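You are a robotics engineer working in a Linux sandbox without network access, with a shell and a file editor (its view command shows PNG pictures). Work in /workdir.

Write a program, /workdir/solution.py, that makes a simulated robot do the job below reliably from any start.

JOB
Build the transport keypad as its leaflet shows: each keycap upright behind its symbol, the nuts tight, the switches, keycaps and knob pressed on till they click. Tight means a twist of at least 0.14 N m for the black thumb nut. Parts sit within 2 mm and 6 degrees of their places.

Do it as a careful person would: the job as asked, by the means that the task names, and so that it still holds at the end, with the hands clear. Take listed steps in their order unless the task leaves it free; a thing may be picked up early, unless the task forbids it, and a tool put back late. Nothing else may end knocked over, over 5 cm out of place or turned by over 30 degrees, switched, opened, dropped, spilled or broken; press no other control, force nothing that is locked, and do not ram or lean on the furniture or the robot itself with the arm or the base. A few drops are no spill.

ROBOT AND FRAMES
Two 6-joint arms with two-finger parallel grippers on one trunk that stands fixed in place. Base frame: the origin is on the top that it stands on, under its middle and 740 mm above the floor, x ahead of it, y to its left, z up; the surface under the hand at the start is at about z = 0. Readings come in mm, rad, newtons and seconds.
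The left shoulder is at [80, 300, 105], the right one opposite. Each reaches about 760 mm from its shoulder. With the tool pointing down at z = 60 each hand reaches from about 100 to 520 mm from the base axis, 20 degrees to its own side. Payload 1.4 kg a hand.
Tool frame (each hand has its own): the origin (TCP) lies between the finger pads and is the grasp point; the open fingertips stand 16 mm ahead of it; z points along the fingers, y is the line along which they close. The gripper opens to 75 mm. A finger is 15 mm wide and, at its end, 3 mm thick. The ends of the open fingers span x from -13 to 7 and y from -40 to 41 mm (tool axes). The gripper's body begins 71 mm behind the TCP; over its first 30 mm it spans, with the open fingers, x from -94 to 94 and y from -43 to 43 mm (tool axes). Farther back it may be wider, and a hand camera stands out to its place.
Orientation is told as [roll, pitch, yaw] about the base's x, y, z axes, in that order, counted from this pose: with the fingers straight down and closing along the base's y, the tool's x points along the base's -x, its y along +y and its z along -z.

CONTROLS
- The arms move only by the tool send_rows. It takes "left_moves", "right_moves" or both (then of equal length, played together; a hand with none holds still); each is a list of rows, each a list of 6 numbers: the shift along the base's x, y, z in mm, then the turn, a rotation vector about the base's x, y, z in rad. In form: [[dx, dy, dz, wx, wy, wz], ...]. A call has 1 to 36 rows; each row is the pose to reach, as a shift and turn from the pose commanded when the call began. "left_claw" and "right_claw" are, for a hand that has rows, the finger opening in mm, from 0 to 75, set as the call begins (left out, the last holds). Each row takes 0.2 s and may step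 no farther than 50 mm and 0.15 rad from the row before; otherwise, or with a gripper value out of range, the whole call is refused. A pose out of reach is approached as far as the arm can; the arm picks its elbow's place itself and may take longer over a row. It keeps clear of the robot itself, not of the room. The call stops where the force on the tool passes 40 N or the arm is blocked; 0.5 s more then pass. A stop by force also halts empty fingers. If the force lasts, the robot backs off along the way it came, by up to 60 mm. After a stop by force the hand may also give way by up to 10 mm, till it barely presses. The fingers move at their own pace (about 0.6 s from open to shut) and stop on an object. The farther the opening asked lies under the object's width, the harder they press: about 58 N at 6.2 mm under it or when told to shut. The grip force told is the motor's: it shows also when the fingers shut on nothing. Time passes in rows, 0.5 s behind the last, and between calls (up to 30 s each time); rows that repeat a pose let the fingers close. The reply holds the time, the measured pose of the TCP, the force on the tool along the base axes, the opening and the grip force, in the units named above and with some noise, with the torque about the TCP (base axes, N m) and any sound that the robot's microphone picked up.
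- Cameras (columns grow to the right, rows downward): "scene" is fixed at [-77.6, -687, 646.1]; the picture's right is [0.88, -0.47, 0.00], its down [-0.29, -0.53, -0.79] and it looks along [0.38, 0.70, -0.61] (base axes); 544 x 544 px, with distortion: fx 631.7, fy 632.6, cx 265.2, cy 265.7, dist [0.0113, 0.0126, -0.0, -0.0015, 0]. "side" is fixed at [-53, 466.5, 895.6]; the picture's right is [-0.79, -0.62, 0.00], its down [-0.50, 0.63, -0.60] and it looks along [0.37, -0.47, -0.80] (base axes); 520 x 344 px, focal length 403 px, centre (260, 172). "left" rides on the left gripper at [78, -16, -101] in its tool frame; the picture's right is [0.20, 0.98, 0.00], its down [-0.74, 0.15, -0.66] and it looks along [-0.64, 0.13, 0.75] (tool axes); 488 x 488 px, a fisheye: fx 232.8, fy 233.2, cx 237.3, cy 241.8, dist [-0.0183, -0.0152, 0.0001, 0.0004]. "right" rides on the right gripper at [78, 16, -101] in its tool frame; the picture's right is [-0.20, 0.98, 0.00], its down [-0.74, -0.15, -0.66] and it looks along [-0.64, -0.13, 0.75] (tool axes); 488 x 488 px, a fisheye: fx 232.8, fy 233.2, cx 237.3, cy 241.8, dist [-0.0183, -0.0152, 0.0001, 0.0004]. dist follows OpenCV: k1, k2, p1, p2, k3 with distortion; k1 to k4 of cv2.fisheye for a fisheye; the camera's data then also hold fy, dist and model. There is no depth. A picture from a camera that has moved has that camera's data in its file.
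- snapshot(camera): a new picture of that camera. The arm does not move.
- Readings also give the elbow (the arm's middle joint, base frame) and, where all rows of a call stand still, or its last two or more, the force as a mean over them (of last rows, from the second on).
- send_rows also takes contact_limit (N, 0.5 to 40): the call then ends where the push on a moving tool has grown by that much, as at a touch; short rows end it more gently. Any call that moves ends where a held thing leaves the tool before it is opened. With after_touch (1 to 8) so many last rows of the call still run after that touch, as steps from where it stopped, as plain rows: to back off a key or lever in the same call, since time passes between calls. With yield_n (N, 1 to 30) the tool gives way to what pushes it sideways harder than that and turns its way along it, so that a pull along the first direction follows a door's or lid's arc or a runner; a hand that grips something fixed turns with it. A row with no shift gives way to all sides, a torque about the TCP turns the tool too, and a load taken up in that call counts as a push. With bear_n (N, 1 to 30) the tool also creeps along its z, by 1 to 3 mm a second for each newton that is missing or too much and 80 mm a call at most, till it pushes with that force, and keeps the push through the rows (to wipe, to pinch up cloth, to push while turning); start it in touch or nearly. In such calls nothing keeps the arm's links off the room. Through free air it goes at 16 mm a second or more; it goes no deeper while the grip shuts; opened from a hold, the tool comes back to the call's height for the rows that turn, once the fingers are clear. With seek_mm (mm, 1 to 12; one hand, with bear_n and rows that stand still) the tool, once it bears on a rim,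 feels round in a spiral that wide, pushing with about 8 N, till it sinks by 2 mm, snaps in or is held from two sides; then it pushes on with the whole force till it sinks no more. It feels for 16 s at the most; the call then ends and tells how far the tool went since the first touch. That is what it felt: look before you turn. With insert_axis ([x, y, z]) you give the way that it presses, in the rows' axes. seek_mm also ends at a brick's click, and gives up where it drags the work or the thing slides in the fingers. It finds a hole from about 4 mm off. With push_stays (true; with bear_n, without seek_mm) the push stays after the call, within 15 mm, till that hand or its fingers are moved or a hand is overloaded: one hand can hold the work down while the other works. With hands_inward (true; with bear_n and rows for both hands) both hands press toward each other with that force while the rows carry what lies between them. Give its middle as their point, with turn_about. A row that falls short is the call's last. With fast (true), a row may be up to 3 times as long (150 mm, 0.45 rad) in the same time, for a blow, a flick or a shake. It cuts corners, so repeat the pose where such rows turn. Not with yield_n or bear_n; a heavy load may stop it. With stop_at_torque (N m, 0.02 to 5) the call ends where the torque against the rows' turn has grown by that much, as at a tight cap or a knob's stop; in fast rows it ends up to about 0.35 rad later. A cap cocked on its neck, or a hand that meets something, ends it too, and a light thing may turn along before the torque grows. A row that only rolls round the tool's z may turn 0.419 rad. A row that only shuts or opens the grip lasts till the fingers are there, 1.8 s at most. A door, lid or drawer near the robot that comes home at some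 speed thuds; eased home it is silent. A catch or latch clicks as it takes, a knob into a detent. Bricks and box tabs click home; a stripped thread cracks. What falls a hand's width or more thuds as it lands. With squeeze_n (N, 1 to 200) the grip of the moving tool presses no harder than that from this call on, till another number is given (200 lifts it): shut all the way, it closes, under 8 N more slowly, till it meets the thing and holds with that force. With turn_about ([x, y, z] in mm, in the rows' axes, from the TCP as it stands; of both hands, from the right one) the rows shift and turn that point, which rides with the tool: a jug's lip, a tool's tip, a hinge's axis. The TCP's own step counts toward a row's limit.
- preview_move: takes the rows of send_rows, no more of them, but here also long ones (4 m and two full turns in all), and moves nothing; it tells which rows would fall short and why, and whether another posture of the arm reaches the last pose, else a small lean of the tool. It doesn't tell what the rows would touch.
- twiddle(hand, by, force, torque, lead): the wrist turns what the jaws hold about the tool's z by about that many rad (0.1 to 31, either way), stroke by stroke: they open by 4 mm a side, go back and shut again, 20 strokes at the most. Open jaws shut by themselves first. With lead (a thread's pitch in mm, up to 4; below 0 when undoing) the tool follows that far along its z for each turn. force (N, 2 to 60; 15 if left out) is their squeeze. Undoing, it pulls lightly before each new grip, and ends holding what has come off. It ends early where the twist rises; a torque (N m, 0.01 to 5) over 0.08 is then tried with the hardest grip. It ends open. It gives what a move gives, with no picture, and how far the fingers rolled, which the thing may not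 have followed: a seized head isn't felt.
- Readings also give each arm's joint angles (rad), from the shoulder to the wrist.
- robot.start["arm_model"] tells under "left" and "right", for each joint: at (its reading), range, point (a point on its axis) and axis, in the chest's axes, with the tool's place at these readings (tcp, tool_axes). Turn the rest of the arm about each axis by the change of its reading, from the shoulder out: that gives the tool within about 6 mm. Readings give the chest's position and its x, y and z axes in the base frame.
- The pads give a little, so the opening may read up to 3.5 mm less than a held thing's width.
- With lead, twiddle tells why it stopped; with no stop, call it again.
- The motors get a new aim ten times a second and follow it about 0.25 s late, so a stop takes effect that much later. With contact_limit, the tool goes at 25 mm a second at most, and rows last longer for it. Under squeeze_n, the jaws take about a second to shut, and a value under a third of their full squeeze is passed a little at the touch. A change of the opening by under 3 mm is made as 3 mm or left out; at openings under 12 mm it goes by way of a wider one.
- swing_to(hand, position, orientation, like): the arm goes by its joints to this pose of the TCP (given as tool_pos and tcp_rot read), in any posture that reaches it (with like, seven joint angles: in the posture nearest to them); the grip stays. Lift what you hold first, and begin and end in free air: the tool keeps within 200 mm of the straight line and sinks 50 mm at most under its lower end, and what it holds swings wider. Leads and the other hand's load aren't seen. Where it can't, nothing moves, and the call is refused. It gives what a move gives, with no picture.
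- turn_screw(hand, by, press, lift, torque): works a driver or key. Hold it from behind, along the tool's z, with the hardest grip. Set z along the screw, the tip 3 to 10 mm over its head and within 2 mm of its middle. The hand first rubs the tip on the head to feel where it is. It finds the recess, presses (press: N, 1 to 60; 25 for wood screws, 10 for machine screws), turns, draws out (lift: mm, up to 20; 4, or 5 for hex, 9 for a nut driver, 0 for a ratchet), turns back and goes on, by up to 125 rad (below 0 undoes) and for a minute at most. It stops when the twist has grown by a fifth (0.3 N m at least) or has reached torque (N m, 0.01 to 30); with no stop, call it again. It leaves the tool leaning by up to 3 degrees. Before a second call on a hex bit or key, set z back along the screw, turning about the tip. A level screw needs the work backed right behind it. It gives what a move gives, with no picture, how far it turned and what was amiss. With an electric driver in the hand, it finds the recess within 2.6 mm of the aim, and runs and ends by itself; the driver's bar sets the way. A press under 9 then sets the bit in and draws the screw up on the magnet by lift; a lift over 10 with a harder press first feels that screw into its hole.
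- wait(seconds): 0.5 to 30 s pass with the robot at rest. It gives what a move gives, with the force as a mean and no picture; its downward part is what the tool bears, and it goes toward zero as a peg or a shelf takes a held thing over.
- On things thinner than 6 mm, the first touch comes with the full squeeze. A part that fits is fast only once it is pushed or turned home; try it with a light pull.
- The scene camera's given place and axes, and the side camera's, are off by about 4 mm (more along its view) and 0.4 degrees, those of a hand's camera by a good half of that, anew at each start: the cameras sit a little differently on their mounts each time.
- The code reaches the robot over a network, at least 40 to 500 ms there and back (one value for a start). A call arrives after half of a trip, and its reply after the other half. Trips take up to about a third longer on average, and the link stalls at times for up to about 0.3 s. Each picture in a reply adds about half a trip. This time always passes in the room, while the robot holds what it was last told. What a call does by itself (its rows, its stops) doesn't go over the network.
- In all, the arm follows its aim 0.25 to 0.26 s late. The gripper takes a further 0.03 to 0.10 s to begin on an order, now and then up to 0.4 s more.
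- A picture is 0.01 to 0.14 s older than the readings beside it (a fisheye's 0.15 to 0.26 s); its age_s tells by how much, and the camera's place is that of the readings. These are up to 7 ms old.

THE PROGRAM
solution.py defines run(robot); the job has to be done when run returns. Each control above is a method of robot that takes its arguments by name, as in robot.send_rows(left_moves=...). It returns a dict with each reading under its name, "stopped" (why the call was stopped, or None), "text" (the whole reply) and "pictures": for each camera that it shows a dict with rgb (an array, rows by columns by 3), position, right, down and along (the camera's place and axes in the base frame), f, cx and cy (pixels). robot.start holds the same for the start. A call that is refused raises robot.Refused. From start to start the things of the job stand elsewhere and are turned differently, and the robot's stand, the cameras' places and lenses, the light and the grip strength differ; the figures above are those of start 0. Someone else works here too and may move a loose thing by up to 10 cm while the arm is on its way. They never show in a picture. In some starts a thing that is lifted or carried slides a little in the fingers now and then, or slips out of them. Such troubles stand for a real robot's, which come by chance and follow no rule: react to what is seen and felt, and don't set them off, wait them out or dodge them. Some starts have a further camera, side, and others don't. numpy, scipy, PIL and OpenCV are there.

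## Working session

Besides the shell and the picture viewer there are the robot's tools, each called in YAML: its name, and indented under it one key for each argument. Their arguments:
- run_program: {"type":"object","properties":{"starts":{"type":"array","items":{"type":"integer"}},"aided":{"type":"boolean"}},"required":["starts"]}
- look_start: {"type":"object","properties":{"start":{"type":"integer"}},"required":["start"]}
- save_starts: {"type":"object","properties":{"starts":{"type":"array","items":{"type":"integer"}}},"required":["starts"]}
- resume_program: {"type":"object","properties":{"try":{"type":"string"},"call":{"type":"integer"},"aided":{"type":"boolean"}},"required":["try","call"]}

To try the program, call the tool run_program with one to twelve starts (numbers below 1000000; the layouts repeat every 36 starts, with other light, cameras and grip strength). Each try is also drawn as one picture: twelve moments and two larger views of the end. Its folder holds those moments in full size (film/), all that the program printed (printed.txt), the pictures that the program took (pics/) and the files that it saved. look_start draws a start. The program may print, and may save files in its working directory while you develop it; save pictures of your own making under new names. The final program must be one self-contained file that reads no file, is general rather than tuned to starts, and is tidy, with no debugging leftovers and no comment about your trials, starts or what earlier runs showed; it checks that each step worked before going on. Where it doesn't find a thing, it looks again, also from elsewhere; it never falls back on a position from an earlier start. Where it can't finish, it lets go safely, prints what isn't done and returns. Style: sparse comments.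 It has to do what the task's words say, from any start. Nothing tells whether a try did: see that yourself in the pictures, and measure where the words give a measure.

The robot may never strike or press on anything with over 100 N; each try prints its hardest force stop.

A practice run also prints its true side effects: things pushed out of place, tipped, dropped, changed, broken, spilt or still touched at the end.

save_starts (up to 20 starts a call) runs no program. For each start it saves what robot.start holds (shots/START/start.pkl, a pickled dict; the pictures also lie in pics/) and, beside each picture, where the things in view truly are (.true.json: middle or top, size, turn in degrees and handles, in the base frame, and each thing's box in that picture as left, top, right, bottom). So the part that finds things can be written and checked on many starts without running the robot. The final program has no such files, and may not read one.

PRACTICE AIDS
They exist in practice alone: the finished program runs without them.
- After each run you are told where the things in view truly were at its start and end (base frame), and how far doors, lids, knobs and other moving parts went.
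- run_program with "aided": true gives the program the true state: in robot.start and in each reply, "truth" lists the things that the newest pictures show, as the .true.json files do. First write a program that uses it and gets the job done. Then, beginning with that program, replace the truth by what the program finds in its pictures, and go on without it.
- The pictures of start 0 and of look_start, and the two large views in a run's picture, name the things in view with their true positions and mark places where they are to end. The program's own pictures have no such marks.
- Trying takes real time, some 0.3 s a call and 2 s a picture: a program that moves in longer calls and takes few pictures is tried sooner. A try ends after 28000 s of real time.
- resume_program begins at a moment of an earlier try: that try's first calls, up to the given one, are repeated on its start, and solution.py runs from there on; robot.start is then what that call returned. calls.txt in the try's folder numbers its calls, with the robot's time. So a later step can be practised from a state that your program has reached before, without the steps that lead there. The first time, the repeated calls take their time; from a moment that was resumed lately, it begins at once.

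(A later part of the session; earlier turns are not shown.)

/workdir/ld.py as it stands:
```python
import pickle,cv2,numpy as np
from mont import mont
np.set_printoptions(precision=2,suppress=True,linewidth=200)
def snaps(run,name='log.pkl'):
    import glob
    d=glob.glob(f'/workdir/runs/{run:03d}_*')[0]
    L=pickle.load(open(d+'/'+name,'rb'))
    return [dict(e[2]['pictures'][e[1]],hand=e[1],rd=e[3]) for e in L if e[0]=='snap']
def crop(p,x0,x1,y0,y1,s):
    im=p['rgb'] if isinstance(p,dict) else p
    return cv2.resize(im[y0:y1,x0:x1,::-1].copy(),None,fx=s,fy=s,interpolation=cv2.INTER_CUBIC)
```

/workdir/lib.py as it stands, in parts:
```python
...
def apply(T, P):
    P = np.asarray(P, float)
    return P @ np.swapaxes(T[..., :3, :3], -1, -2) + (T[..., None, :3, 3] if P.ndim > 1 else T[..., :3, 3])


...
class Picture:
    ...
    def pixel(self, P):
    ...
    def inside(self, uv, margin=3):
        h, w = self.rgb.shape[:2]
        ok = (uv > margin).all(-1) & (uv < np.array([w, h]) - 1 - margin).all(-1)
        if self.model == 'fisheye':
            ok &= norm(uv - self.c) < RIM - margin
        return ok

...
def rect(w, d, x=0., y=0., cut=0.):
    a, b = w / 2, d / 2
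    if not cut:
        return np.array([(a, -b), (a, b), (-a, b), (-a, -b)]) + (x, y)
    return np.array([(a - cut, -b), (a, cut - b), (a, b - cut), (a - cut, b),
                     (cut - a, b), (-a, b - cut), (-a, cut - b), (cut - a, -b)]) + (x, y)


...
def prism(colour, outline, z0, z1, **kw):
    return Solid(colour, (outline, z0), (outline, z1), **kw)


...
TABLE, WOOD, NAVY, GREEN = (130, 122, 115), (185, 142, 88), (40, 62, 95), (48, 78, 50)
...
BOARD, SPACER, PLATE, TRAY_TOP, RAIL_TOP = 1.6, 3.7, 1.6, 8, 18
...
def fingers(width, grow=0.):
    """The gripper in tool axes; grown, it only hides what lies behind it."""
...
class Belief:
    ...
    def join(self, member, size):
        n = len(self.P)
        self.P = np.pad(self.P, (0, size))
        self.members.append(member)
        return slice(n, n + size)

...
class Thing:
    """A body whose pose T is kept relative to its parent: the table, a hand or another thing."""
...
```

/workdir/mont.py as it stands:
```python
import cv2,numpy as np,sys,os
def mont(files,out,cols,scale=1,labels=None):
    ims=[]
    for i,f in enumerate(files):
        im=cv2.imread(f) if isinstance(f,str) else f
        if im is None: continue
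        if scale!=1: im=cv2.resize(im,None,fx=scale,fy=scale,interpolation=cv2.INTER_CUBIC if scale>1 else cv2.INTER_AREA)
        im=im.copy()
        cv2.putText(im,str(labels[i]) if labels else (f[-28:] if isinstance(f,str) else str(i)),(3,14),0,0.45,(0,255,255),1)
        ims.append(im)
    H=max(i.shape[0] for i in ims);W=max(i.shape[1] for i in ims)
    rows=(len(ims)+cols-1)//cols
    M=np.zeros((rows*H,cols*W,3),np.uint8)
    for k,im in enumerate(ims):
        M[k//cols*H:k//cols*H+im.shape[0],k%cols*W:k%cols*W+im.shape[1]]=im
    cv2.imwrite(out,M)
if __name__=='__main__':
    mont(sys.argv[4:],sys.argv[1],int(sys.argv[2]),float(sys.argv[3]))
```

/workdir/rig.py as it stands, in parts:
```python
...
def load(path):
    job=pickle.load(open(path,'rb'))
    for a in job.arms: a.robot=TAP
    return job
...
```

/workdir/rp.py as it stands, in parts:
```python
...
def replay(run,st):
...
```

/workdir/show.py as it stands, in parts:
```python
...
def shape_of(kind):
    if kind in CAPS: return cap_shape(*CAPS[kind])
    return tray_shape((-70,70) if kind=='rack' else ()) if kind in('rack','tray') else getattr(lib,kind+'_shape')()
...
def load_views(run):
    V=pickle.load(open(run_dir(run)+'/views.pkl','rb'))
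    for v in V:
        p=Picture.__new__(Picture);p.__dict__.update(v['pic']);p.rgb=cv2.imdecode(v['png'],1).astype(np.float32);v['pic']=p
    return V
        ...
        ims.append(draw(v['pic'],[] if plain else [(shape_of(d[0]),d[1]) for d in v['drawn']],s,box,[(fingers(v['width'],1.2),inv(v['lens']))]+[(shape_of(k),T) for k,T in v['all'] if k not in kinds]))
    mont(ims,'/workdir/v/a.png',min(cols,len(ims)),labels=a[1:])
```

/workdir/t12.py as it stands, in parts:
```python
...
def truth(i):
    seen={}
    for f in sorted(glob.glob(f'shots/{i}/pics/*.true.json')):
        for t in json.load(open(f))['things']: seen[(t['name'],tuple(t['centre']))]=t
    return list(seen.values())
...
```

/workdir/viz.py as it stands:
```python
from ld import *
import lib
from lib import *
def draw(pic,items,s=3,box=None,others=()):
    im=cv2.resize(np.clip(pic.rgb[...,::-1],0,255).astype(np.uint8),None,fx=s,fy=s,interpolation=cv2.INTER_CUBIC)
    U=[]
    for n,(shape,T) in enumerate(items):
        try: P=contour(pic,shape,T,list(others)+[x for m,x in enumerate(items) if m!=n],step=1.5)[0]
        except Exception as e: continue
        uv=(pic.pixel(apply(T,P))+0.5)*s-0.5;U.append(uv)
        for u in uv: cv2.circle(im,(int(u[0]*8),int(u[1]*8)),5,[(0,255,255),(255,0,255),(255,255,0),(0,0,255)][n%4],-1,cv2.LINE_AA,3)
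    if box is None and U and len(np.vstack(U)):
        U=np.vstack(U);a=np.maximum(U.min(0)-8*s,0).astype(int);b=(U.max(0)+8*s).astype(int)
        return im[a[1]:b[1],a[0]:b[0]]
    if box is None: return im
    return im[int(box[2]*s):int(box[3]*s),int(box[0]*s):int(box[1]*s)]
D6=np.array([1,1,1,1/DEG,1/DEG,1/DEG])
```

```bash
cd /workdir && grep -m1 "the force on" runs/017_start221/out.txt | cut -c100-500; python - <<'E'
from viz import *
from show import *
ims=[]
for run,ns in (('17:221',(110,124,142)),('17:226',(138,156,178)),('17:227',(133,153,176))):
    V={v['n']:v for v in load_views(run)}
    for n in ns:
        n=min(V,key=lambda k:abs(k-n));v=V[n];kinds=[d[0] for d in v['drawn']]
        for plain in (1,0):
            ims.append(draw(v['pic'],[] if plain else [(shape_of(d[0]),d[1]) for d in v['drawn']],3,(190,290,160,270),[(fingers(v['width'],1.2),inv(v['lens']))]))
            cv2.putText(ims[-1],f'{run} {n}',(30,14),0,.5,(0,0,255))
mont(ims,'/workdir/v/a.png',6)
E
```

```text
far: 1, the hardest at 40 N stopped in row 3 (left hand): the force on the tool passed its limit at 40 N (the readings are from after the stop); the commanded pose is now the measured one
```

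View /workdir/v/a.png

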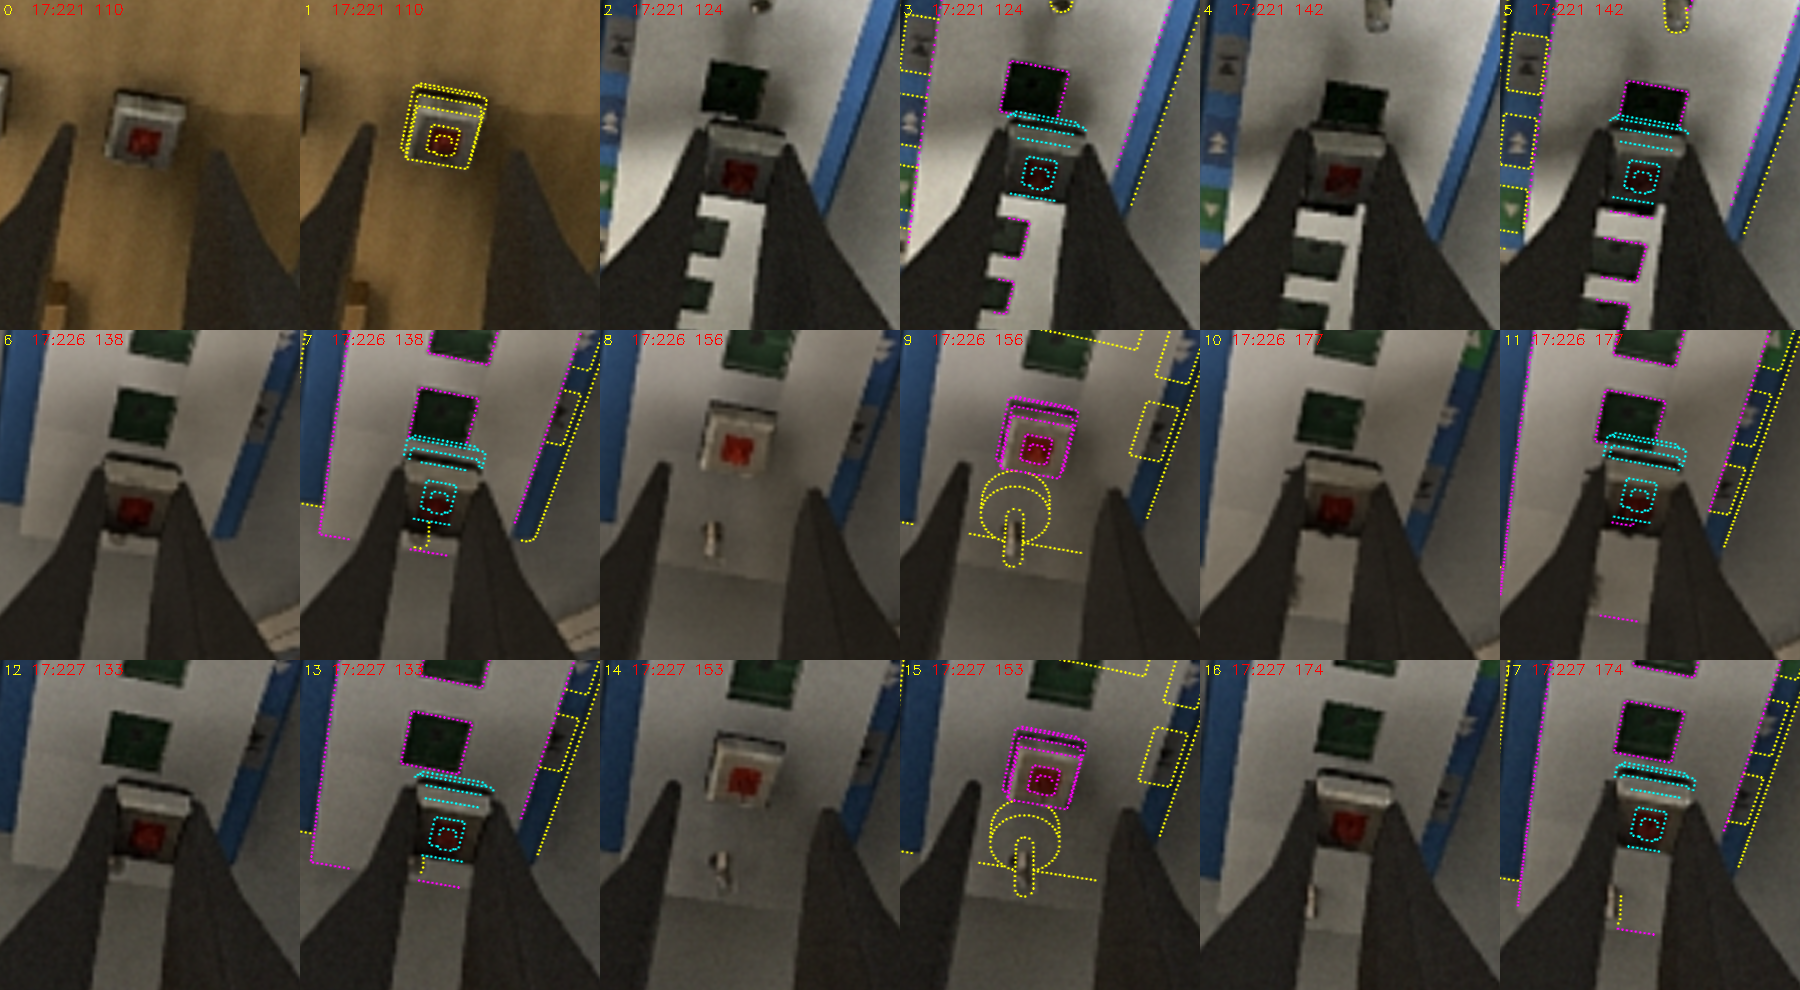

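```bash
cd /workdir && for s in 221 226 227 236; do echo "-- $s"; grep "heard" runs/017_start$s/out.txt | sed 's/  */ /g; s/stops so far: [0-9]*, the hardest at [0-9]* N//' | cut -c1-130 | head -7; done; python - <<'E'
from t12 import truth
seen=set()
for x in truth(5):
    if x['name'] not in seen: seen.add(x['name']);print(x['name'],x['centre'][2],x['size'],end='; ')
E
awk -F'[][ ]' '$2>=272 && $2<=292' runs/017_start236/out.txt | cut -c1-150 | sed 's/  */ /g'
```

```text
-- 221
-- 226
[151 t291] l 4 [310.3 -13.2 42.8] y-29.5 t1.3 F [ 0.1 -0.9 9.9] Tz 0.00 w 13.00 37.30 heard: snap
[191 t346] l 4 [291.4 -2. 42.7] y-29.7 t0.5 F [ 0.6 -0.4 12. ] Tz 0.00 w 13.00 38.90 heard: snap
[230 t402] r 4 [312.9 -14.7 51.6] y-29.9 t0.7 F [-0.6 -0.1 18. ] Tz 0.04 w 16.90 27.20 heard: snap
[267 t456] r 4 [291.2 -2.2 51.7] y-29.3 t0.7 F [-1.4 -0.9 16.5] Tz 0.00 w 16.90 26.60 heard: snap
[307 t511] r 4 [164.4 69.6 51.3] y-30.0 t0.7 F [ 0.2 -0.8 16.8] Tz -0.06 w 30.70 34.00 heard: snap
[345 t572] r 18 {'fast': 1} [337. 3.2 48.3] y158.4 t7.3 F [-0.2 7.2 2.5] Tz -0.18 w 37.40 0.00 heard: pop
[523 t976] r 5 {'n': 14, 'claw': 0.0} [306.7 -59.4 57.3] y158.0 t2.7 F [ 4.4 2.2 12.1] Tz 0.03 w 0.00 24.90 heard: snap
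-- 227
[148 t277] l 4 [331.9 -0.1 41.6] y-20.2 t0.8 F [-1. 0.6 11. ] Tz 0.05 w 14.40 39.90 heard: snap
[185 t322] l 1 [310.8 6.8 44.9] y-20.3 t0.9 F [-0.1 -0.2 4.2] Tz 0.10 w 13.20 35.80 heard: snap
[577 t833] l 8 [225.3 102.6 61.6] y-24.0 t27.1 F [ 0.2 -0.4 -0.1] Tz 0.01 w 13.20 36.50 heard: pop 
[596 t856] l 5 [255.6 91.5 34.4] y-20.6 t28.6 F [ 0. 1.2 19.6] Tz 0.04 w 13.20 36.30 heard: pop 
-- 236
[135 t280] l 4 [280.9 -17.9 43.4] y-150.4 t1.0 F [ 0.5 -1.1 8.8] Tz 0.02 w 13.20 32.70 heard: snap
[170 t330] l 4 [261.4 -29.2 43.9] y30.1 t1.3 F [-1. 0.8 11.9] Tz -0.01 w 13.00 33.80 heard: snap
[211 t386] r 4 [280.8 -17.8 51.4] y30.3 t1.2 F [ 1. 1.1 17.1] Tz -0.02 w 17.00 29.60 heard: snap
[248 t437] r 4 [260.3 -28.9 52.8] y29.8 t1.4 F [-0.6 2.2 17.6] Tz 0.00 w 17.00 30.00 heard: snap
keypad base 20.0 [262.0, 75.0, 40.0]; circuit board 29.0 [256.0, 50.0, 19.0]; switch plate 19.0 [256.0, 50.0, 2.0]; black thumb nut 15.0 [22.0, 22.0, 13.0]; key switch 16.0 [16.0, 16.0, 15.0]; grey keycap 13.0 [18.0, 18.0, 10.0]; blue keycap 13.0 [18.0, 18.0, 10.0]; green keycap 13.0 [18.0, 18.0, 10.0]; white keycap 13.0 [18.0, 18.0, 10.0]; [272 t477] r 28 [ 132.4 -102. 70.4] y58.6 t0.2 F [0.8 0.5 0.5] Tz 0.00 w 30.70 39.70
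[273 t477] fit base 0.88 165 s2 [-1.17 -0.39 0.64 -0.17 0.11 -0.12] sd [0.8 0.86 0.61] 0.14s
[273 t477] fit board 0.67 20 s8 [-0.68 -0. 0.08 -0.02 -0.21 0. ] sd [0.22 0.23 0.29] 0.11s
[273 t477] fit knob 0.37 9 s2 [ 0.87 0.07 -0.02 -0.18 0.29 -0.03] sd [0.6 0.6 0.62] 0.05s
[274 t477] fit base 0.88 165 s0 [ 0.09 -0. 0.03 -0.03 0.03 -0.02] sd [0.14 0.15 0.26] 0.07s
[274 t477] fit board 0.66 20 s2 [-0.23 0. 0.04 -0.01 -0.08 -0. ] sd [0.13 0.2 0.25] 0.06s
[274 t477] fit knob 0.74 20 s5 [ 0.93 5.99 -2.41 -3.75 1.34 -0.34] sd [3.06 3.06 3.06] 0.04s
[275 t480] r 3 [136.9 -95.9 68.4] y60.5 t4.1 F [-1.4 -1.7 -1.4] Tz -0.03 w 30.70 39.50
[276 t481] r 1 [138.5 -95.9 67.6] y60.1 t4.1 F [-0.1 -0.7 -0.8] Tz 0.01 w 30.70 39.60
[277 t482] r 1 [138.4 -95.7 67.5] y60.0 t4.1 F [-0.6 0.2 0.2] Tz -0.03 w 30.70 39.40
[278 t483] r 1 [138.6 -95.7 66.4] y60.1 t4.0 F [1.4 1.8 0.8] Tz -0.02 w 30.70 39.40
[279 t484] r 1 [137.5 -96.8 63.1] y59.6 t4.5 F [-0.4 -0.7 -0.5] Tz 0.01 w 30.70 39.20
[280 t485] r 1 [137.4 -96.1 60.5] y59.8 t4.4 F [-0.8 -3.2 -1.4] Tz -0.04 w 30.70 39.30
[281 t486] r 1 [137.8 -94.6 59.9] y59.7 t4.1 F [-0.3 0.1 4.6] Tz 0.01 w 30.70 39.60
[282 t487] r 1 [138.1 -94.5 59.7] y59.7 t3.6 F [2.1 2. 7.1] Tz -0.03 w 30.70 39.00
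[283 t489] r 1 [137.8 -94.6 59.4] y59.8 t3.8 F [0.6 2.7 9.5] Tz -0.03 w 30.70 39.10
[283 t489] # lowered knob 6.82 [ 0.82 -1.19 6.76 -0.59 -0.38 -0.14]
[284 t490] r 2 [138.2 -94.6 59.3] y59.9 t3.8 F [ 0.3 -0.1 7.5] Tz -0.01 w 30.70 39.30
[285 t491] r 2 [138.3 -94.7 59.1] y59.9 t3.7 F [ 0.5 -0.3 11.9] Tz -0.04 w 30.70 39.10
[286 t492] r 2 [139.3 -92.2 55.4] y59.8 t3.7 F [ 0. 0.9 13. ] Tz -0.01 w 30.70 38.50
[287 t494] r 4 [140.7 -89.7 51.8] y59.9 t3.4 F [ 0.4 0.7 19.8] Tz -0.01 w 30.70 39.00
[288 t496] r 4 [140.9 -90.2 49.4] y59.9 t3.7 F [-0.5 1.3 26.4] Tz -0.02 w 30.70 39.40
[289 t498] r 4 [140.1 -90.2 52.7] y60.1 t3.4 F [1.2 1.6 4.1] Tz 0.02 w 30.70 39.00
[290 t498] r 1 [139.7 -90.8 53. ] y60.2 t3.7 F [-0.4 -1.9 -2.2] Tz 0.03 w 30.70 39.00
[291 t500] r 5 [137.8 -96.3 64. ] y60.3 t4.7 F [-0.6 -1. -1.1] Tz -0.01 w 30.70 39.40
[292 t500] fit base 0.92 174 s11 [ 2.29 1.33 -0.57 0.03 -0.29 0. ] sd [0.73 0.73 0.56] 0.07s
[292 t500] fit board 0.13 3 s0 [-0.07 -0. -0. 0. -0.01 0.02] sd [0.18 0.22 0.28] 0.05s
[292 t500] fit knob 0.48 14 s9 [ 0.56 1.41 3.12 3.08 -1.1 0.33] sd [0.99 1.31 1.67] 0.03s
```

```bash
cd /workdir && ls runs/017_start221/ runs/017_start221/film; grep -h "fit tray\|END tray\|END rack" runs/017_start221/out.txt | sed 's/  */ /g' | cut -c1-100 | tail -8;  awk -F'[][ ]' '$2>=39 && $2<=58' runs/017_start221/out.txt | cut -c1-150 | sed 's/  */ /g'
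```

```text
runs/017_start221/:
base.pkl
calls.pkl
calls.txt
film
film.png
out.txt
pics
printed.txt
solution.py
survey.pkl
views.pkl

runs/017_start221/film:
00_0s.png
01_40s.png
02_85s.png
03_134s.png
04_197s.png
05_280s.png
06_384s.png
07_525s.png
08_720s.png
09_841s.png
10_983s.png
11_1117s.png
[11 t17] fit tray 0.76 193 s2 [-1.73 3.31 2.16 0.31 -0.21 0.43] sd [4.31 3.74 2.8 ] 0.12s
[13 t19] fit tray 0.69 169 s1 [ 1.97 0.99 0.84 0.33 -0.24 0.17] sd [2.9 2.45 2.54] 0.13s
[16 t25] fit tray 0.75 147 s5 [ 0.96 2.7 1.53 0.19 0.02 -0.15] sd [1.66 1.51 1.99] 0.12s
[18 t30] fit tray 0.75 147 s3 [ 0.04 1.43 -0.56 0.15 -0.15 0.17] sd [1.52 0.9 0.76] 0.11s
[20 t34] fit tray 0.75 200 s0 [-0.02 0.15 0.2 0.08 -0.02 -0.09] sd [0.98 0.67 0.7 ] 0.05s
[22 t40] fit tray 0.79 159 s2 [-0.11 -1.05 -0.07 -0.05 -0.01 -0.18] sd [0.71 0.78 0.67] 0.05s
[1050 t1117] END rack [348.78 390.49 -0.15 -0.05 0.01 -0.91] 
[1050 t1117] END tray [ 338.55 -204.15 -0.1 0.06 0.01 -5.03] 
[39 t98] fit base 0.86 527 s9 [-0.49 0.32 -0.75 0.54 0.03 0.42] sd [0.65 0.66 0.52] 0.08s
[39 t98] fit base 0.86 528 s1 [-0.02 -0.01 -0.03 0.23 -0. 0.08] sd [0.13 0.13 0.15] 0.06s
[39 t98] CHECKPOINT survey
[39 t98] == set_base cpu39
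[39 t98] == move_to base [ 160. -30. 0. -0. -0. -120.] cpu44
[39 t98] == pick left base (np.int64(0), np.int64(0)) cpu44
[40 t106] l 14 {'claw': 50.0} [340.2 30.6 55.4] y7.0 t0.8 F [-1.2 0.8 -0.1] Tz -0.03 w 50.00 0.10
[41 t106] fit base 0.90 549 s3 [ 0.43 0.82 0.5 0.04 -0.02 0.14] sd [0.58 0.57 0.66] 0.09s
[41 t106] fit base 0.90 549 s0 [ 0.01 0.04 0.03 -0.03 0.01 0.02] sd [0.12 0.12 0.13] 0.06s
[42 t109] l 5 [337.2 35. 41. ] y7.3 t0.3 F [0.1 0. 0.8] Tz -0.03 w 50.00 0.00
[43 t109] fit base 0.89 539 s3 [-0.46 0.49 -0.21 0.01 0.1 -0.01] sd [0.33 0.34 0.22] 0.08s
[44 t110] l 1 [338.9 33.8 29. ] y7.3 t0.3 F [-0.1 0.5 1.4] Tz 0.00 w 50.00 0.00
[45 t110] l 1 [339. 34. 29.6] y7.5 t0.4 F [-0.8 -1.1 0.8] Tz 0.01 w 50.00 0.10
[46 t112] l 6 {'n': 60, 'claw': 0.0} [339. 33.9 28.8] y7.7 t0.2 F [ 0.6 -0.6 0.9] Tz -0.07 w 35.50 52.20
[46 t112] == set_down left [ 160. -30. 0. -0. -0. -120.] cpu45
[47 t118] l 25 [160.5 -28.6 34.6] y-118.8 t1.9 F [ 0.1 -0.2 -5.4] Tz 0.03 w 35.50 52.00
[48 t119] l 1 [159.4 -30.2 28.9] y-119.6 t0.2 F [ 0.9 -4.2 -2. ] Tz 0.22 w 35.50 51.90
[49 t120] l 1 [159.4 -30.1 28.4] y-119.6 t0.1 F [ 0.7 -1.4 0.5] Tz 0.12 w 35.50 52.30
[50 t120] l 1 [159.5 -30. 28.5] y-119.6 t0.1 F [ 0.5 -2.7 -0.4] Tz 0.17 w 35.50 51.30
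[51 t121] l 1 [159.3 -30.1 28.4] y-119.6 t0.1 F [ 0.1 -2.4 1.9] Tz 0.17 w 35.50 51.60
[52 t122] l 1 [159.2 -29.8 28. ] y-119.6 t0.1 F [ 0.9 -3.6 5.2] Tz 0.21 w 35.50 52.30
[53 t123] l 1 [159.3 -29.8 28.1] y-119.6 t0.1 F [ 1.2 -4.6 3.8] Tz 0.21 w 35.50 51.70
[54 t124] l 4 {'claw': 49.5} [160.9 -31.5 28.3] y-120.4 t0.8 F [ 0.4 -3.1 2.6] Tz 0.05 w 49.60 0.20
[55 t126] l 5 [163.1 -33.3 44.3] y-121.8 t1.5 F [ 0.1 -0. -1.1] Tz 0.02 w 49.60 0.20
[56 t126] fit base 0.92 557 s0 [-0.29 -0.2 -0.4 -0.02 0.14 0.09] sd [2.39 2.5 0.72] 0.27s
[56 t126] CHECKPOINT base
[56 t126] == fit_on board cpu45
[56 t126] == pick left board (np.int64(0), np.int64(44)) cpu45
[57 t134] l 32 {'claw': 64.0} [400.4 550.3 56.9] y-59.7 t0.9 F [-2.4 -2. -0.7] Tz 0.01 w 63.60 0.00
[58 t134] fit rack 0.66 108 s0 [ 0.24 -0.42 0.16 -0.21 -0.05 -0.01] sd [0.82 0.64 0.78] 0.05s
[58 t134] fit board 0.78 287 s3 [-0.3 -0.38 0.52 0.12 -0.08 0.01] sd [0.37 0.32 0.34] 0.05s
```

View /workdir/runs/017_start221/film.png

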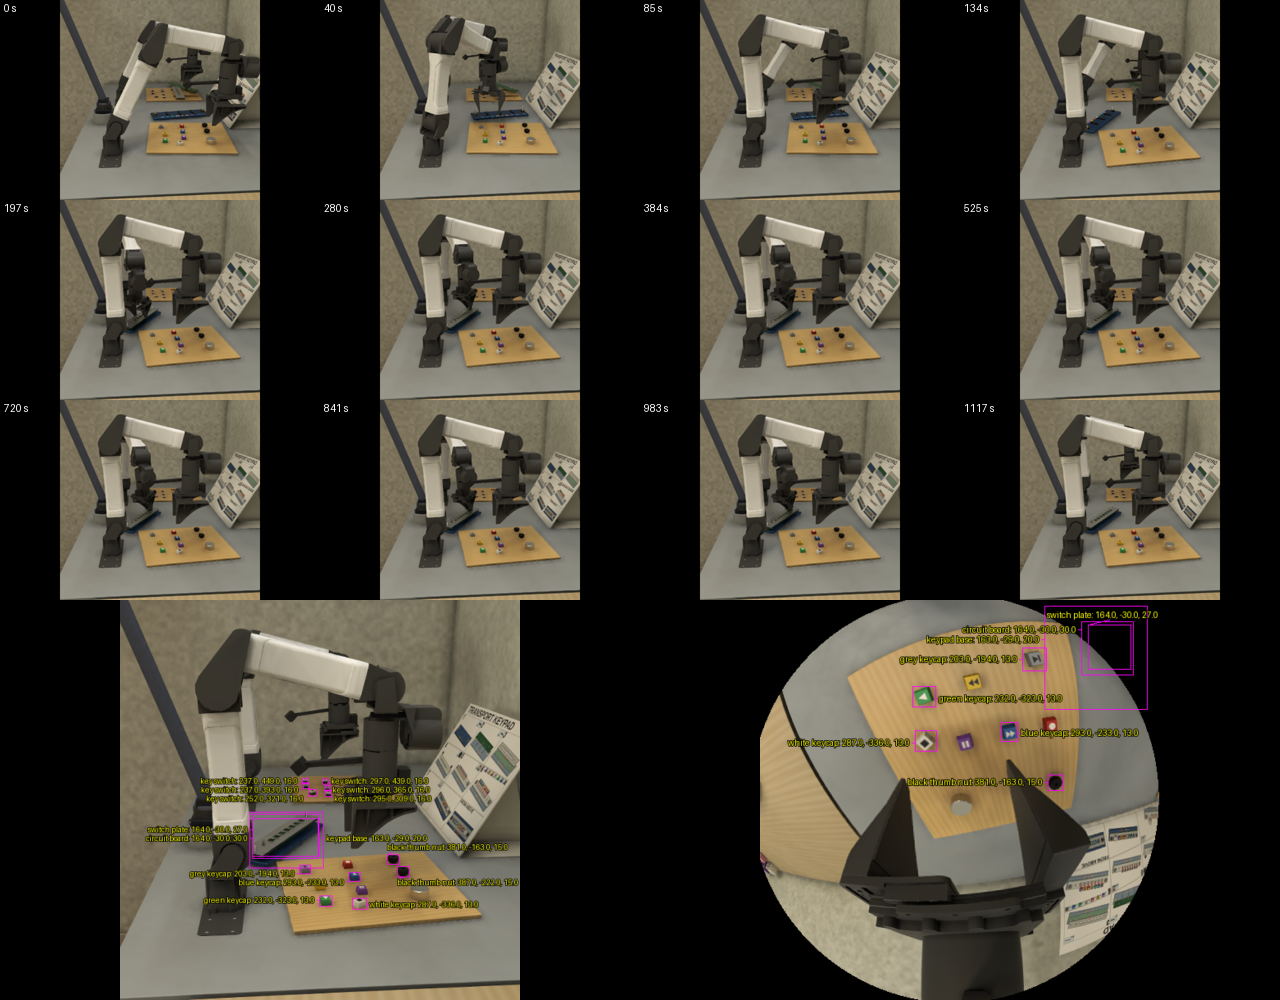

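```bash
cd /workdir && python - <<'E'
import pickle
L=pickle.load(open('runs/017_start226/calls.pkl','rb'))
print([ (r['heard']) for k,kw,r in L if r.get('heard')], list(L[151][2].keys()))
for s in (221,226,227,236):
    L=pickle.load(open(f'runs/017_start{s}/calls.pkl','rb'))
    print(s,[(r[h+'_width'],r[h+'_grip_force']) for k,kw,r in L for h in('left','right') if kw.get(h+'_claw')==0][:9])
E
awk -F'[][ ]' '$2>=219 && $2<=232' runs/017_start226/out.txt | cut -c1-120 | sed 's/  */ /g'; grep -h "unlike" runs/017_start2*/out.txt | awk -F'[][]' '{split($3,a," ");n=split($4,b," ");m=9;for(i=1;i<=n;i++)if(b[i]+0<m)m=b[i]+0; s[a[3]]=s[a[3]]" "m} END{for(k in s)print k,s[k]}' | cut -c1-200
```

```text
['snap', 'snap', 'snap', 'snap', 'snap', 'pop', 'snap', 'pop, pop'] ['stopped', 'text', 'time', 'left_tool_pos', 'left_tcp_rot', 'left_force', 'left_ft_torque', 'left_width', 'left_grip_force', 'left_joint angles', 'left_elbow', 'right_tool_pos', 'right_tcp_rot', 'right_force', 'right_ft_torque', 'right_width', 'right_grip_force', 'right_joint angles', 'right_elbow', "left joints allow a turn about the tool's z of", 'chest position', 'chest axes', 'heard']
221 [(35.5, 52.2), (49.2, 30.4), (49.6, 30.5), (14.4, 38.3)]
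226 [(35.6, 58.9), (49.1, 27.0), (49.4, 29.0), (13.0, 36.9), (13.0, 38.9), (16.9, 27.5), (17.2, 27.3), (30.7, 34.9), (20.8, 16.2)]
227 [(35.5, 52.8), (49.2, 30.8), (49.2, 31.0), (14.4, 39.1), (13.2, 36.1), (17.0, 25.7)]
236 [(35.7, 50.1), (49.4, 29.0), (49.6, 29.5), (13.2, 33.0), (13.0, 34.2), (17.0, 29.0), (17.0, 28.8), (30.7, 39.6)]
[219 t388] r 1 [312. -14.3 58. ] y-29.6 t0.5 F [-3.8 -2.4 -1.2] Tz 0.03 w 16.90 27.70
[220 t390] r 1 [313.5 -13. 58.9] y-29.6 t0.2 F [-1.4 -0.5 0. ] Tz -0.04 w 16.90 27.40
[221 t390] r 1 [313.9 -12.7 58.9] y-29.9 t0.2 F [-0.8 -1.9 -0.5] Tz 0.02 w 16.90 27.40
[222 t392] r 1 [314.4 -12.7 59. ] y-29.9 t0.1 F [0.9 1. 0.6] Tz 0.01 w 16.90 27.90
[223 t393] r 1 [312.9 -13.8 56.4] y-29.6 t0.4 F [0.6 1.6 0.6] Tz -0.02 w 16.90 27.50
[224 t394] r 1 [312.5 -14. 55.1] y-29.6 t0.4 F [0.6 0.8 2. ] Tz 0.03 w 16.90 26.90
[225 t395] r 1 [312.2 -13.7 55.2] y-29.6 t0.1 F [3.2 3.1 3.9] Tz 0.02 w 16.90 27.90
[226 t396] r 1 [312.5 -14.1 54.4] y-29.6 t0.3 F [-3.3 -2.7 1.4] Tz -0.06 w 16.90 26.70
[227 t397] r 1 [312.9 -14. 54.5] y-29.7 t0.1 F [1.8 1.1 6.3] Tz 0.03 w 16.90 27.50
[227 t397] # lowered grey 2.44 [-0.05 0.35 2.44 -0.26 -0.01 -0.03]
[228 t399] r 4 [312.8 -14.2 53.8] y-29.7 t0.1 F [ 0.3 -0.2 7.7] Tz 0.01 w 16.90 27.60
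[229 t400] r 4 [313.2 -14.6 52.8] y-29.7 t0.3 F [-0.5 0.6 13.4] Tz 0.00 w 16.90 27.50
[230 t402] r 4 [312.9 -14.7 51.6] y-29.9 t0.7 F [-0.6 -0.1 18. ] Tz 0.04 w 16.90 27.20 heard: snap
[231 t404] r 5 [312.6 -14.1 53. ] y-29.8 t1.0 F [-1.9 -1.6 0.3] Tz 0.02 w 16.90 27.50
[231 t404] # clicked grey [ 0.27 0.9 0.98 0.68 -0.34 -0.14]
[232 t405] r 1 [312.5 -13.8 54.1] y-29.8 t0.9 F [3. 2.4 1.6] Tz -0.01 w 16.90 27.40
switch  0.13 0.15 0.2 0.25 0.23 0.12 0.13 0.13 0.3 0.17 0.23 0.22 0.16 0.12 0.12 0.11 0.11 0.33 0.28 0.23 0.18 0.24 0.1 0.14 0.12 0.15 0.31 0.28 0.13 0.11 0.19 0.15 0.12 0.13 0.14 0.12 0.29 0.27
purple  0.11 0.14 0.11 0.1 0.08 0.08 0.1 0.12 0.07 0.15 0.11 0.1
nut  0.07 0.06 0.08 0.07 0.1 0.08 0.07 0.13 0.06
grey  0.06 0.06 0.07 0.57 0.07 0.05 0.08
red  0.11 0.09 0.09 0.08 0.1 0.49 0.09
yellow  0.11 0.1 0.08 0.51 0.18
white  0.1 0.14 0.08 0.19 0.08 0.09 0.07
knob  0.11 0.14 0.25 0.11 0.25
green  0.09 0.64 0.15
blue  0.14 0.14 0.11 0.1 0.08 0.1 0.09 0.9 0.13 0.12 0.12
```

```bash
cd /workdir && python - <<'E'
import re
for s in (221,226,227,236):
    L=open(f'runs/017_start{s}/out.txt').read().split('\n')
    for i,l in enumerate(L):
        if '# touch' in l:
            o=[]
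            for m in L[i-4:i]:
                a=re.findall(r'\[([-\d. ]+)\]',m)
                if len(a)>=2: o.append((float(a[0].split()[2]),float(a[1].split()[2])))
            e=float(l.split()[-1]);z0=o[-1][0]-e
            print(s,l.split()[-2],e,' '.join('%.1f/%.0fN'%(z-z0,f) for z,f in o),'at',a[0])
E
```

```text
221 switch -1.34 -0.5/-0N -0.7/3N -1.1/8N -1.3/10N at 295.2 475.7  22.7
226 switch -2.15 1.3/0N -1.3/1N -1.8/7N -2.1/10N at 235.3 441.9  21.9
226 switch -1.48 0.1/-0N -1.1/4N -1.4/9N -1.5/13N at 234.9 387.   22.6
226 grey -0.68 0.0/1N -0.5/4N -0.6/6N -0.7/13N at  205.4 -207.4   23.4
226 blue -0.57 1.8/-0N -0.1/3N -0.1/6N -0.6/11N at  272.3 -240.5   23.5
226 knob 0.19 2.6/0N 0.6/0N 0.5/5N 0.2/10N at  360.3 -336.5   24.2
226 nut -0.51 0.6/-1N -0.2/1N -0.2/1N -0.5/7N at  370.7 -187.2   23.5
227 switch -1.54 -0.4/2N -0.6/6N -1.1/11N -1.5/13N at 274.6 416.7  22.5
227 switch -1.22 2.4/1N -0.5/2N -0.6/6N -1.2/12N at 284.9 247.6  22.8
227 grey -0.78 0.5/1N -0.3/3N -0.5/6N -0.8/12N at  230.3 -186.8   23.2
236 switch -1.74 0.2/0N -1.1/4N -1.3/5N -1.7/10N at 282.5 396.6  22.3
236 switch -1.06 1.0/1N -0.7/4N -1.0/8N -1.1/12N at 282.9 340.9  23. 
236 grey -0.46 0.2/2N 0.0/3N -0.2/5N -0.5/12N at  226.4 -245.2   23.6
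236 blue -0.42 0.5/4N 0.3/4N -0.1/9N -0.4/9N at  308.1 -245.5   23.6
236 knob -0.07 0.7/2N 0.4/5N 0.3/6N -0.1/11N at  412.8 -321.3   23.9
```

```bash
cd /workdir && cat > t26.py <<'E'
import sys,rp,lib,rig
from rig import *
put=Thing.put
def put2(s,T,spread,parent=None):
    if not s.large and np.ndim(spread)==1: spread=np.r_[spread[:2],3,spread[3:]]
    put(s,T,spread,parent)
Thing.put=put2
for st in sys.argv[1:]:
    job=rp.replay(16,int(st))
    print('Z',[(t.kind,round(t.T[2,3]-8,2),round(np.sqrt(t.belief.P[t.slot,t.slot][2,2]),2)) for t in job.small if t.T is not None])
E
(python t26.py 221 223 226 227 228 > o1.txt 2>&1 &) ; python t26.py 229 236 240 243 244 > o2.txt 2>&1; sleep 8; python - <<'E'
import numpy as np
from numpy import float64
from collections import defaultdict
D=defaultdict(list)
for l in open('o1.txt').readlines()+open('o2.txt').readlines():
    if l[0]=='Z':
        r=eval(l[2:]);print(np.mean([z for k,z,s in r if k=='switch' and s<1.2]).round(2),np.mean([z for k,z,s in r if k not in('switch','nut','knob') and s<1.2]).round(2),end=' | ')
        for k,z,s in r:
            if s<1.2: D[k if k in('switch','nut','knob') else 'cap'].append((z,s))
for k,a in D.items(): a=np.array(a);print(k,len(a),a.mean(0).round(2),a[:,0].std().round(2))
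E
```

```text
1.38 3.2 | 1.64 2.3 | 0.85 2.48 | 0.97 2.71 | 1.34 2.64 | 0.54 2.7 | 0.37 2.32 | 1.61 3.19 | 1.44 1.68 | 0.7 3.07 | nut 16 [1.83 0.7 ] 0.54
switch 63 [1.08 0.65] 0.74
cap 63 [2.61 0.68] 1.74
knob 10 [2.41 0.7 ] 0.53
```

```bash
cd /workdir && cat > t26.py <<'E'
import sys,rp,lib,rig,re,io,contextlib
from rig import *
from t12 import truth
put=Thing.put
def put2(s,T,spread,parent=None):
    if not s.large and np.ndim(spread)==1: spread=np.r_[spread[:2],3,spread[3:]]
    put(s,T,spread,parent)
Thing.put=put2
w,d=map(float,sys.argv[1:3])
def tray_shape(rails):
    shape = [prism(WOOD, rect(w, d), 0, TRAY_TOP, side=(135, 102, 62))]
    return shape + [prism(WOOD, rect(146, 8, 74, y), TRAY_TOP, RAIL_TOP, crease=True, weight=0.3) for y in rails]
lib.tray_shape=tray_shape
for st in sys.argv[3:]:
    with contextlib.redirect_stdout(io.StringIO()): job=rp.replay(16,int(st))
    z=lambda L:np.mean([t.T[2,3]-8 for t in L if t.T is not None and t.belief.P[t.slot,t.slot][2,2]<1.4]).round(2)
    txt=open(f'/tmp/rp/{st}/out.txt').read()
    f=lambda k:np.mean([[float(a),float(b)] for a,b in re.findall(r'fit %s (\S+) \d+ s(\d+)'%k,txt) if float(a)>.42],0).round(2)
    print(w,d,st,'sw',z(job.switches),'cap',z(job.caps),'nut',z(job.nuts),'knob',z([job.knob]),'tray',f('tray'),'rack',f('rack'),'base',f('base'),flush=True)
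E
(for a in "308 268" "304 268"; do python t26.py $a 221 226 227; done > o1.txt 2>&1 &) ; for a in "304 264" "308 264"; do python t26.py $a 228 229 236; done > o2.txt 2>&1; sleep 8; cat o1.txt o2.txt
```

```text
308.0 268.0 221 sw 1.38 cap 3.19 nut 0.84 knob 2.31 tray [0.75 1.5 ] rack [0.8 1. ] base [0.86 3.  ]
308.0 268.0 226 sw 0.85 cap 2.48 nut 2.15 knob 2.41 tray [0.93 1.88] rack [0.75 2.8 ] base [0.93 1.29]
308.0 268.0 227 sw 0.97 cap 2.71 nut 2.14 knob 1.97 tray [0.94 1.25] rack [0.78 6.8 ] base [0.88 2.6 ]
304.0 268.0 221 sw 2.57 cap 3.24 nut 0.4 knob 2.32 tray [ 0.72 11.3 ] rack [0.78 5.25] base [0.85 8.  ]
304.0 268.0 226 sw 1.91 cap 2.21 nut 1.48 knob 1.98 tray [ 0.9 17. ] rack [ 0.72 12.8 ] base [0.93 5.14]
304.0 268.0 227 sw 0.91 cap 3.44 nut 3.09 knob 2.79 tray [ 0.92 10.78] rack [ 0.74 12.  ] base [0.88 7.  ]
304.0 264.0 228 sw 0.78 cap 0.92 nut 0.3 knob -0.41 tray [ 0.88 12.71] rack [0.72 7.  ] base [ 0.92 18.5 ]
304.0 264.0 229 sw -0.43 cap 0.78 nut 0.68 knob -0.35 tray [0.9  8.12] rack [0.68 8.14] base [0.89 6.  ]
304.0 264.0 236 sw -0.65 cap 0.73 nut 0.15 knob 0.17 tray [0.72 3.29] rack [0.77 6.17] base [0.93 4.  ]
308.0 264.0 228 sw -0.37 cap -0.63 nut -0.28 knob -0.41 tray [ 0.86 17.75] rack [0.71 8.33] base [ 0.91 11.86]
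308.0 264.0 229 sw -0.39 cap 0.14 nut 1.25 knob 0.06 tray [ 0.85 19.4 ] rack [0.65 8.57] base [0.88 3.11]
308.0 264.0 236 sw -1.49 cap 1.15 nut 1.58 knob 0.89 tray [ 0.68 11.12] rack [ 0.74 10.71] base [0.93 3.  ]
```

```bash
cd /workdir && sed -i 's/^w,d=map(float,sys.argv\[1:3\])/w,d=map(float,sys.argv[1:3])/; s/shape = \[prism(WOOD, rect(w, d), 0, TRAY_TOP, side=(135, 102, 62))\]/shape = [Solid(WOOD, (rect(308, 268), 0), (rect(308, 268), 8-w), (rect(308-2*d, 268-2*d), 8))]/' t26.py && (for a in "2.4 2.4" "1.6 1.6"; do python t26.py $a 221 226 227; done > o1.txt 2>&1 &) ; for a in "2.4 2.4" "2.4 20"; do python t26.py $a 228 229 236; done > o2.txt 2>&1; sleep 8; cat o1.txt o2.txt; python - <<'E'
from viz import *
from show import *
ims=[]
for run in ('16:226','16:228'):
    V=load_views(run)
    for v in (V[6],V[7],V[9]):
        Z=[d[1] for d in v['drawn'] if d[0]=='tray']
        if not Z: continue
        P=[apply(Z[0],(x,y,8)) for x in(-154,154) for y in(-134,134)]
        P=[p for p in P if v['pic'].inside(v['pic'].pixel(p),25)]
        if not P: continue
        u=v['pic'].pixel(min(P,key=norm))
        ims.append(draw(v['pic'],[],7,(u[0]-22,u[0]+22,u[1]-22,u[1]+22)))
mont(ims,'/workdir/v/a.png',6)
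E
```

```text
2.4 2.4 221 sw 0.03 cap 1.5 nut -0.51 knob 0.27 tray [0.62 2.12] rack [0.62 3.  ] base [0.85 6.71]
2.4 2.4 226 sw -0.59 cap 0.47 nut -0.01 knob 0.15 tray [0.8  3.75] rack [0.59 8.  ] base [0.93 2.86]
2.4 2.4 227 sw -0.03 cap 0.97 nut 0.86 knob -0.07 tray [0.8  3.75] rack [ 0.62 11.8 ] base [ 0.88 10.2 ]
1.6 1.6 221 sw 0.58 cap 2.13 nut -0.02 knob 0.95 tray [0.64 2.12] rack [0.65 2.75] base [0.85 5.29]
1.6 1.6 226 sw 0.16 cap 1.29 nut 0.66 knob 0.96 tray [0.84 3.88] rack [0.63 4.6 ] base [0.93 2.71]
1.6 1.6 227 sw 0.38 cap 1.7 nut 1.43 knob 0.74 tray [0.83 3.12] rack [ 0.66 10.4 ] base [0.88 4.2 ]
2.4 2.4 228 sw 0.54 cap 0.84 nut 0.24 knob -0.38 tray [0.78 7.57] rack [0.61 5.75] base [ 0.91 15.14]
2.4 2.4 229 sw 0.48 cap 0.61 nut 0.78 knob -0.17 tray [0.77 6.88] rack [0.6  1.43] base [0.88 4.14]
2.4 2.4 236 sw -1.38 cap 0.6 nut -0.24 knob 0.65 tray [0.63 1.71] rack [0.68 4.14] base [0.93 2.09]
2.4 20.0 228 sw 0.34 cap 0.62 nut -0.19 knob -0.59 tray [0.87 7.57] rack [0.72 6.33] base [ 0.91 12.43]
2.4 20.0 229 sw -0.59 cap 0.39 nut 0.3 knob 0.03 tray [0.9  5.25] rack [0.66 3.67] base [0.88 2.78]
2.4 20.0 236 sw -1.18 cap 0.41 nut -0.42 knob 0.81 tray [0.71 1.  ] rack [0.76 2.  ] base [0.93 1.64]
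```

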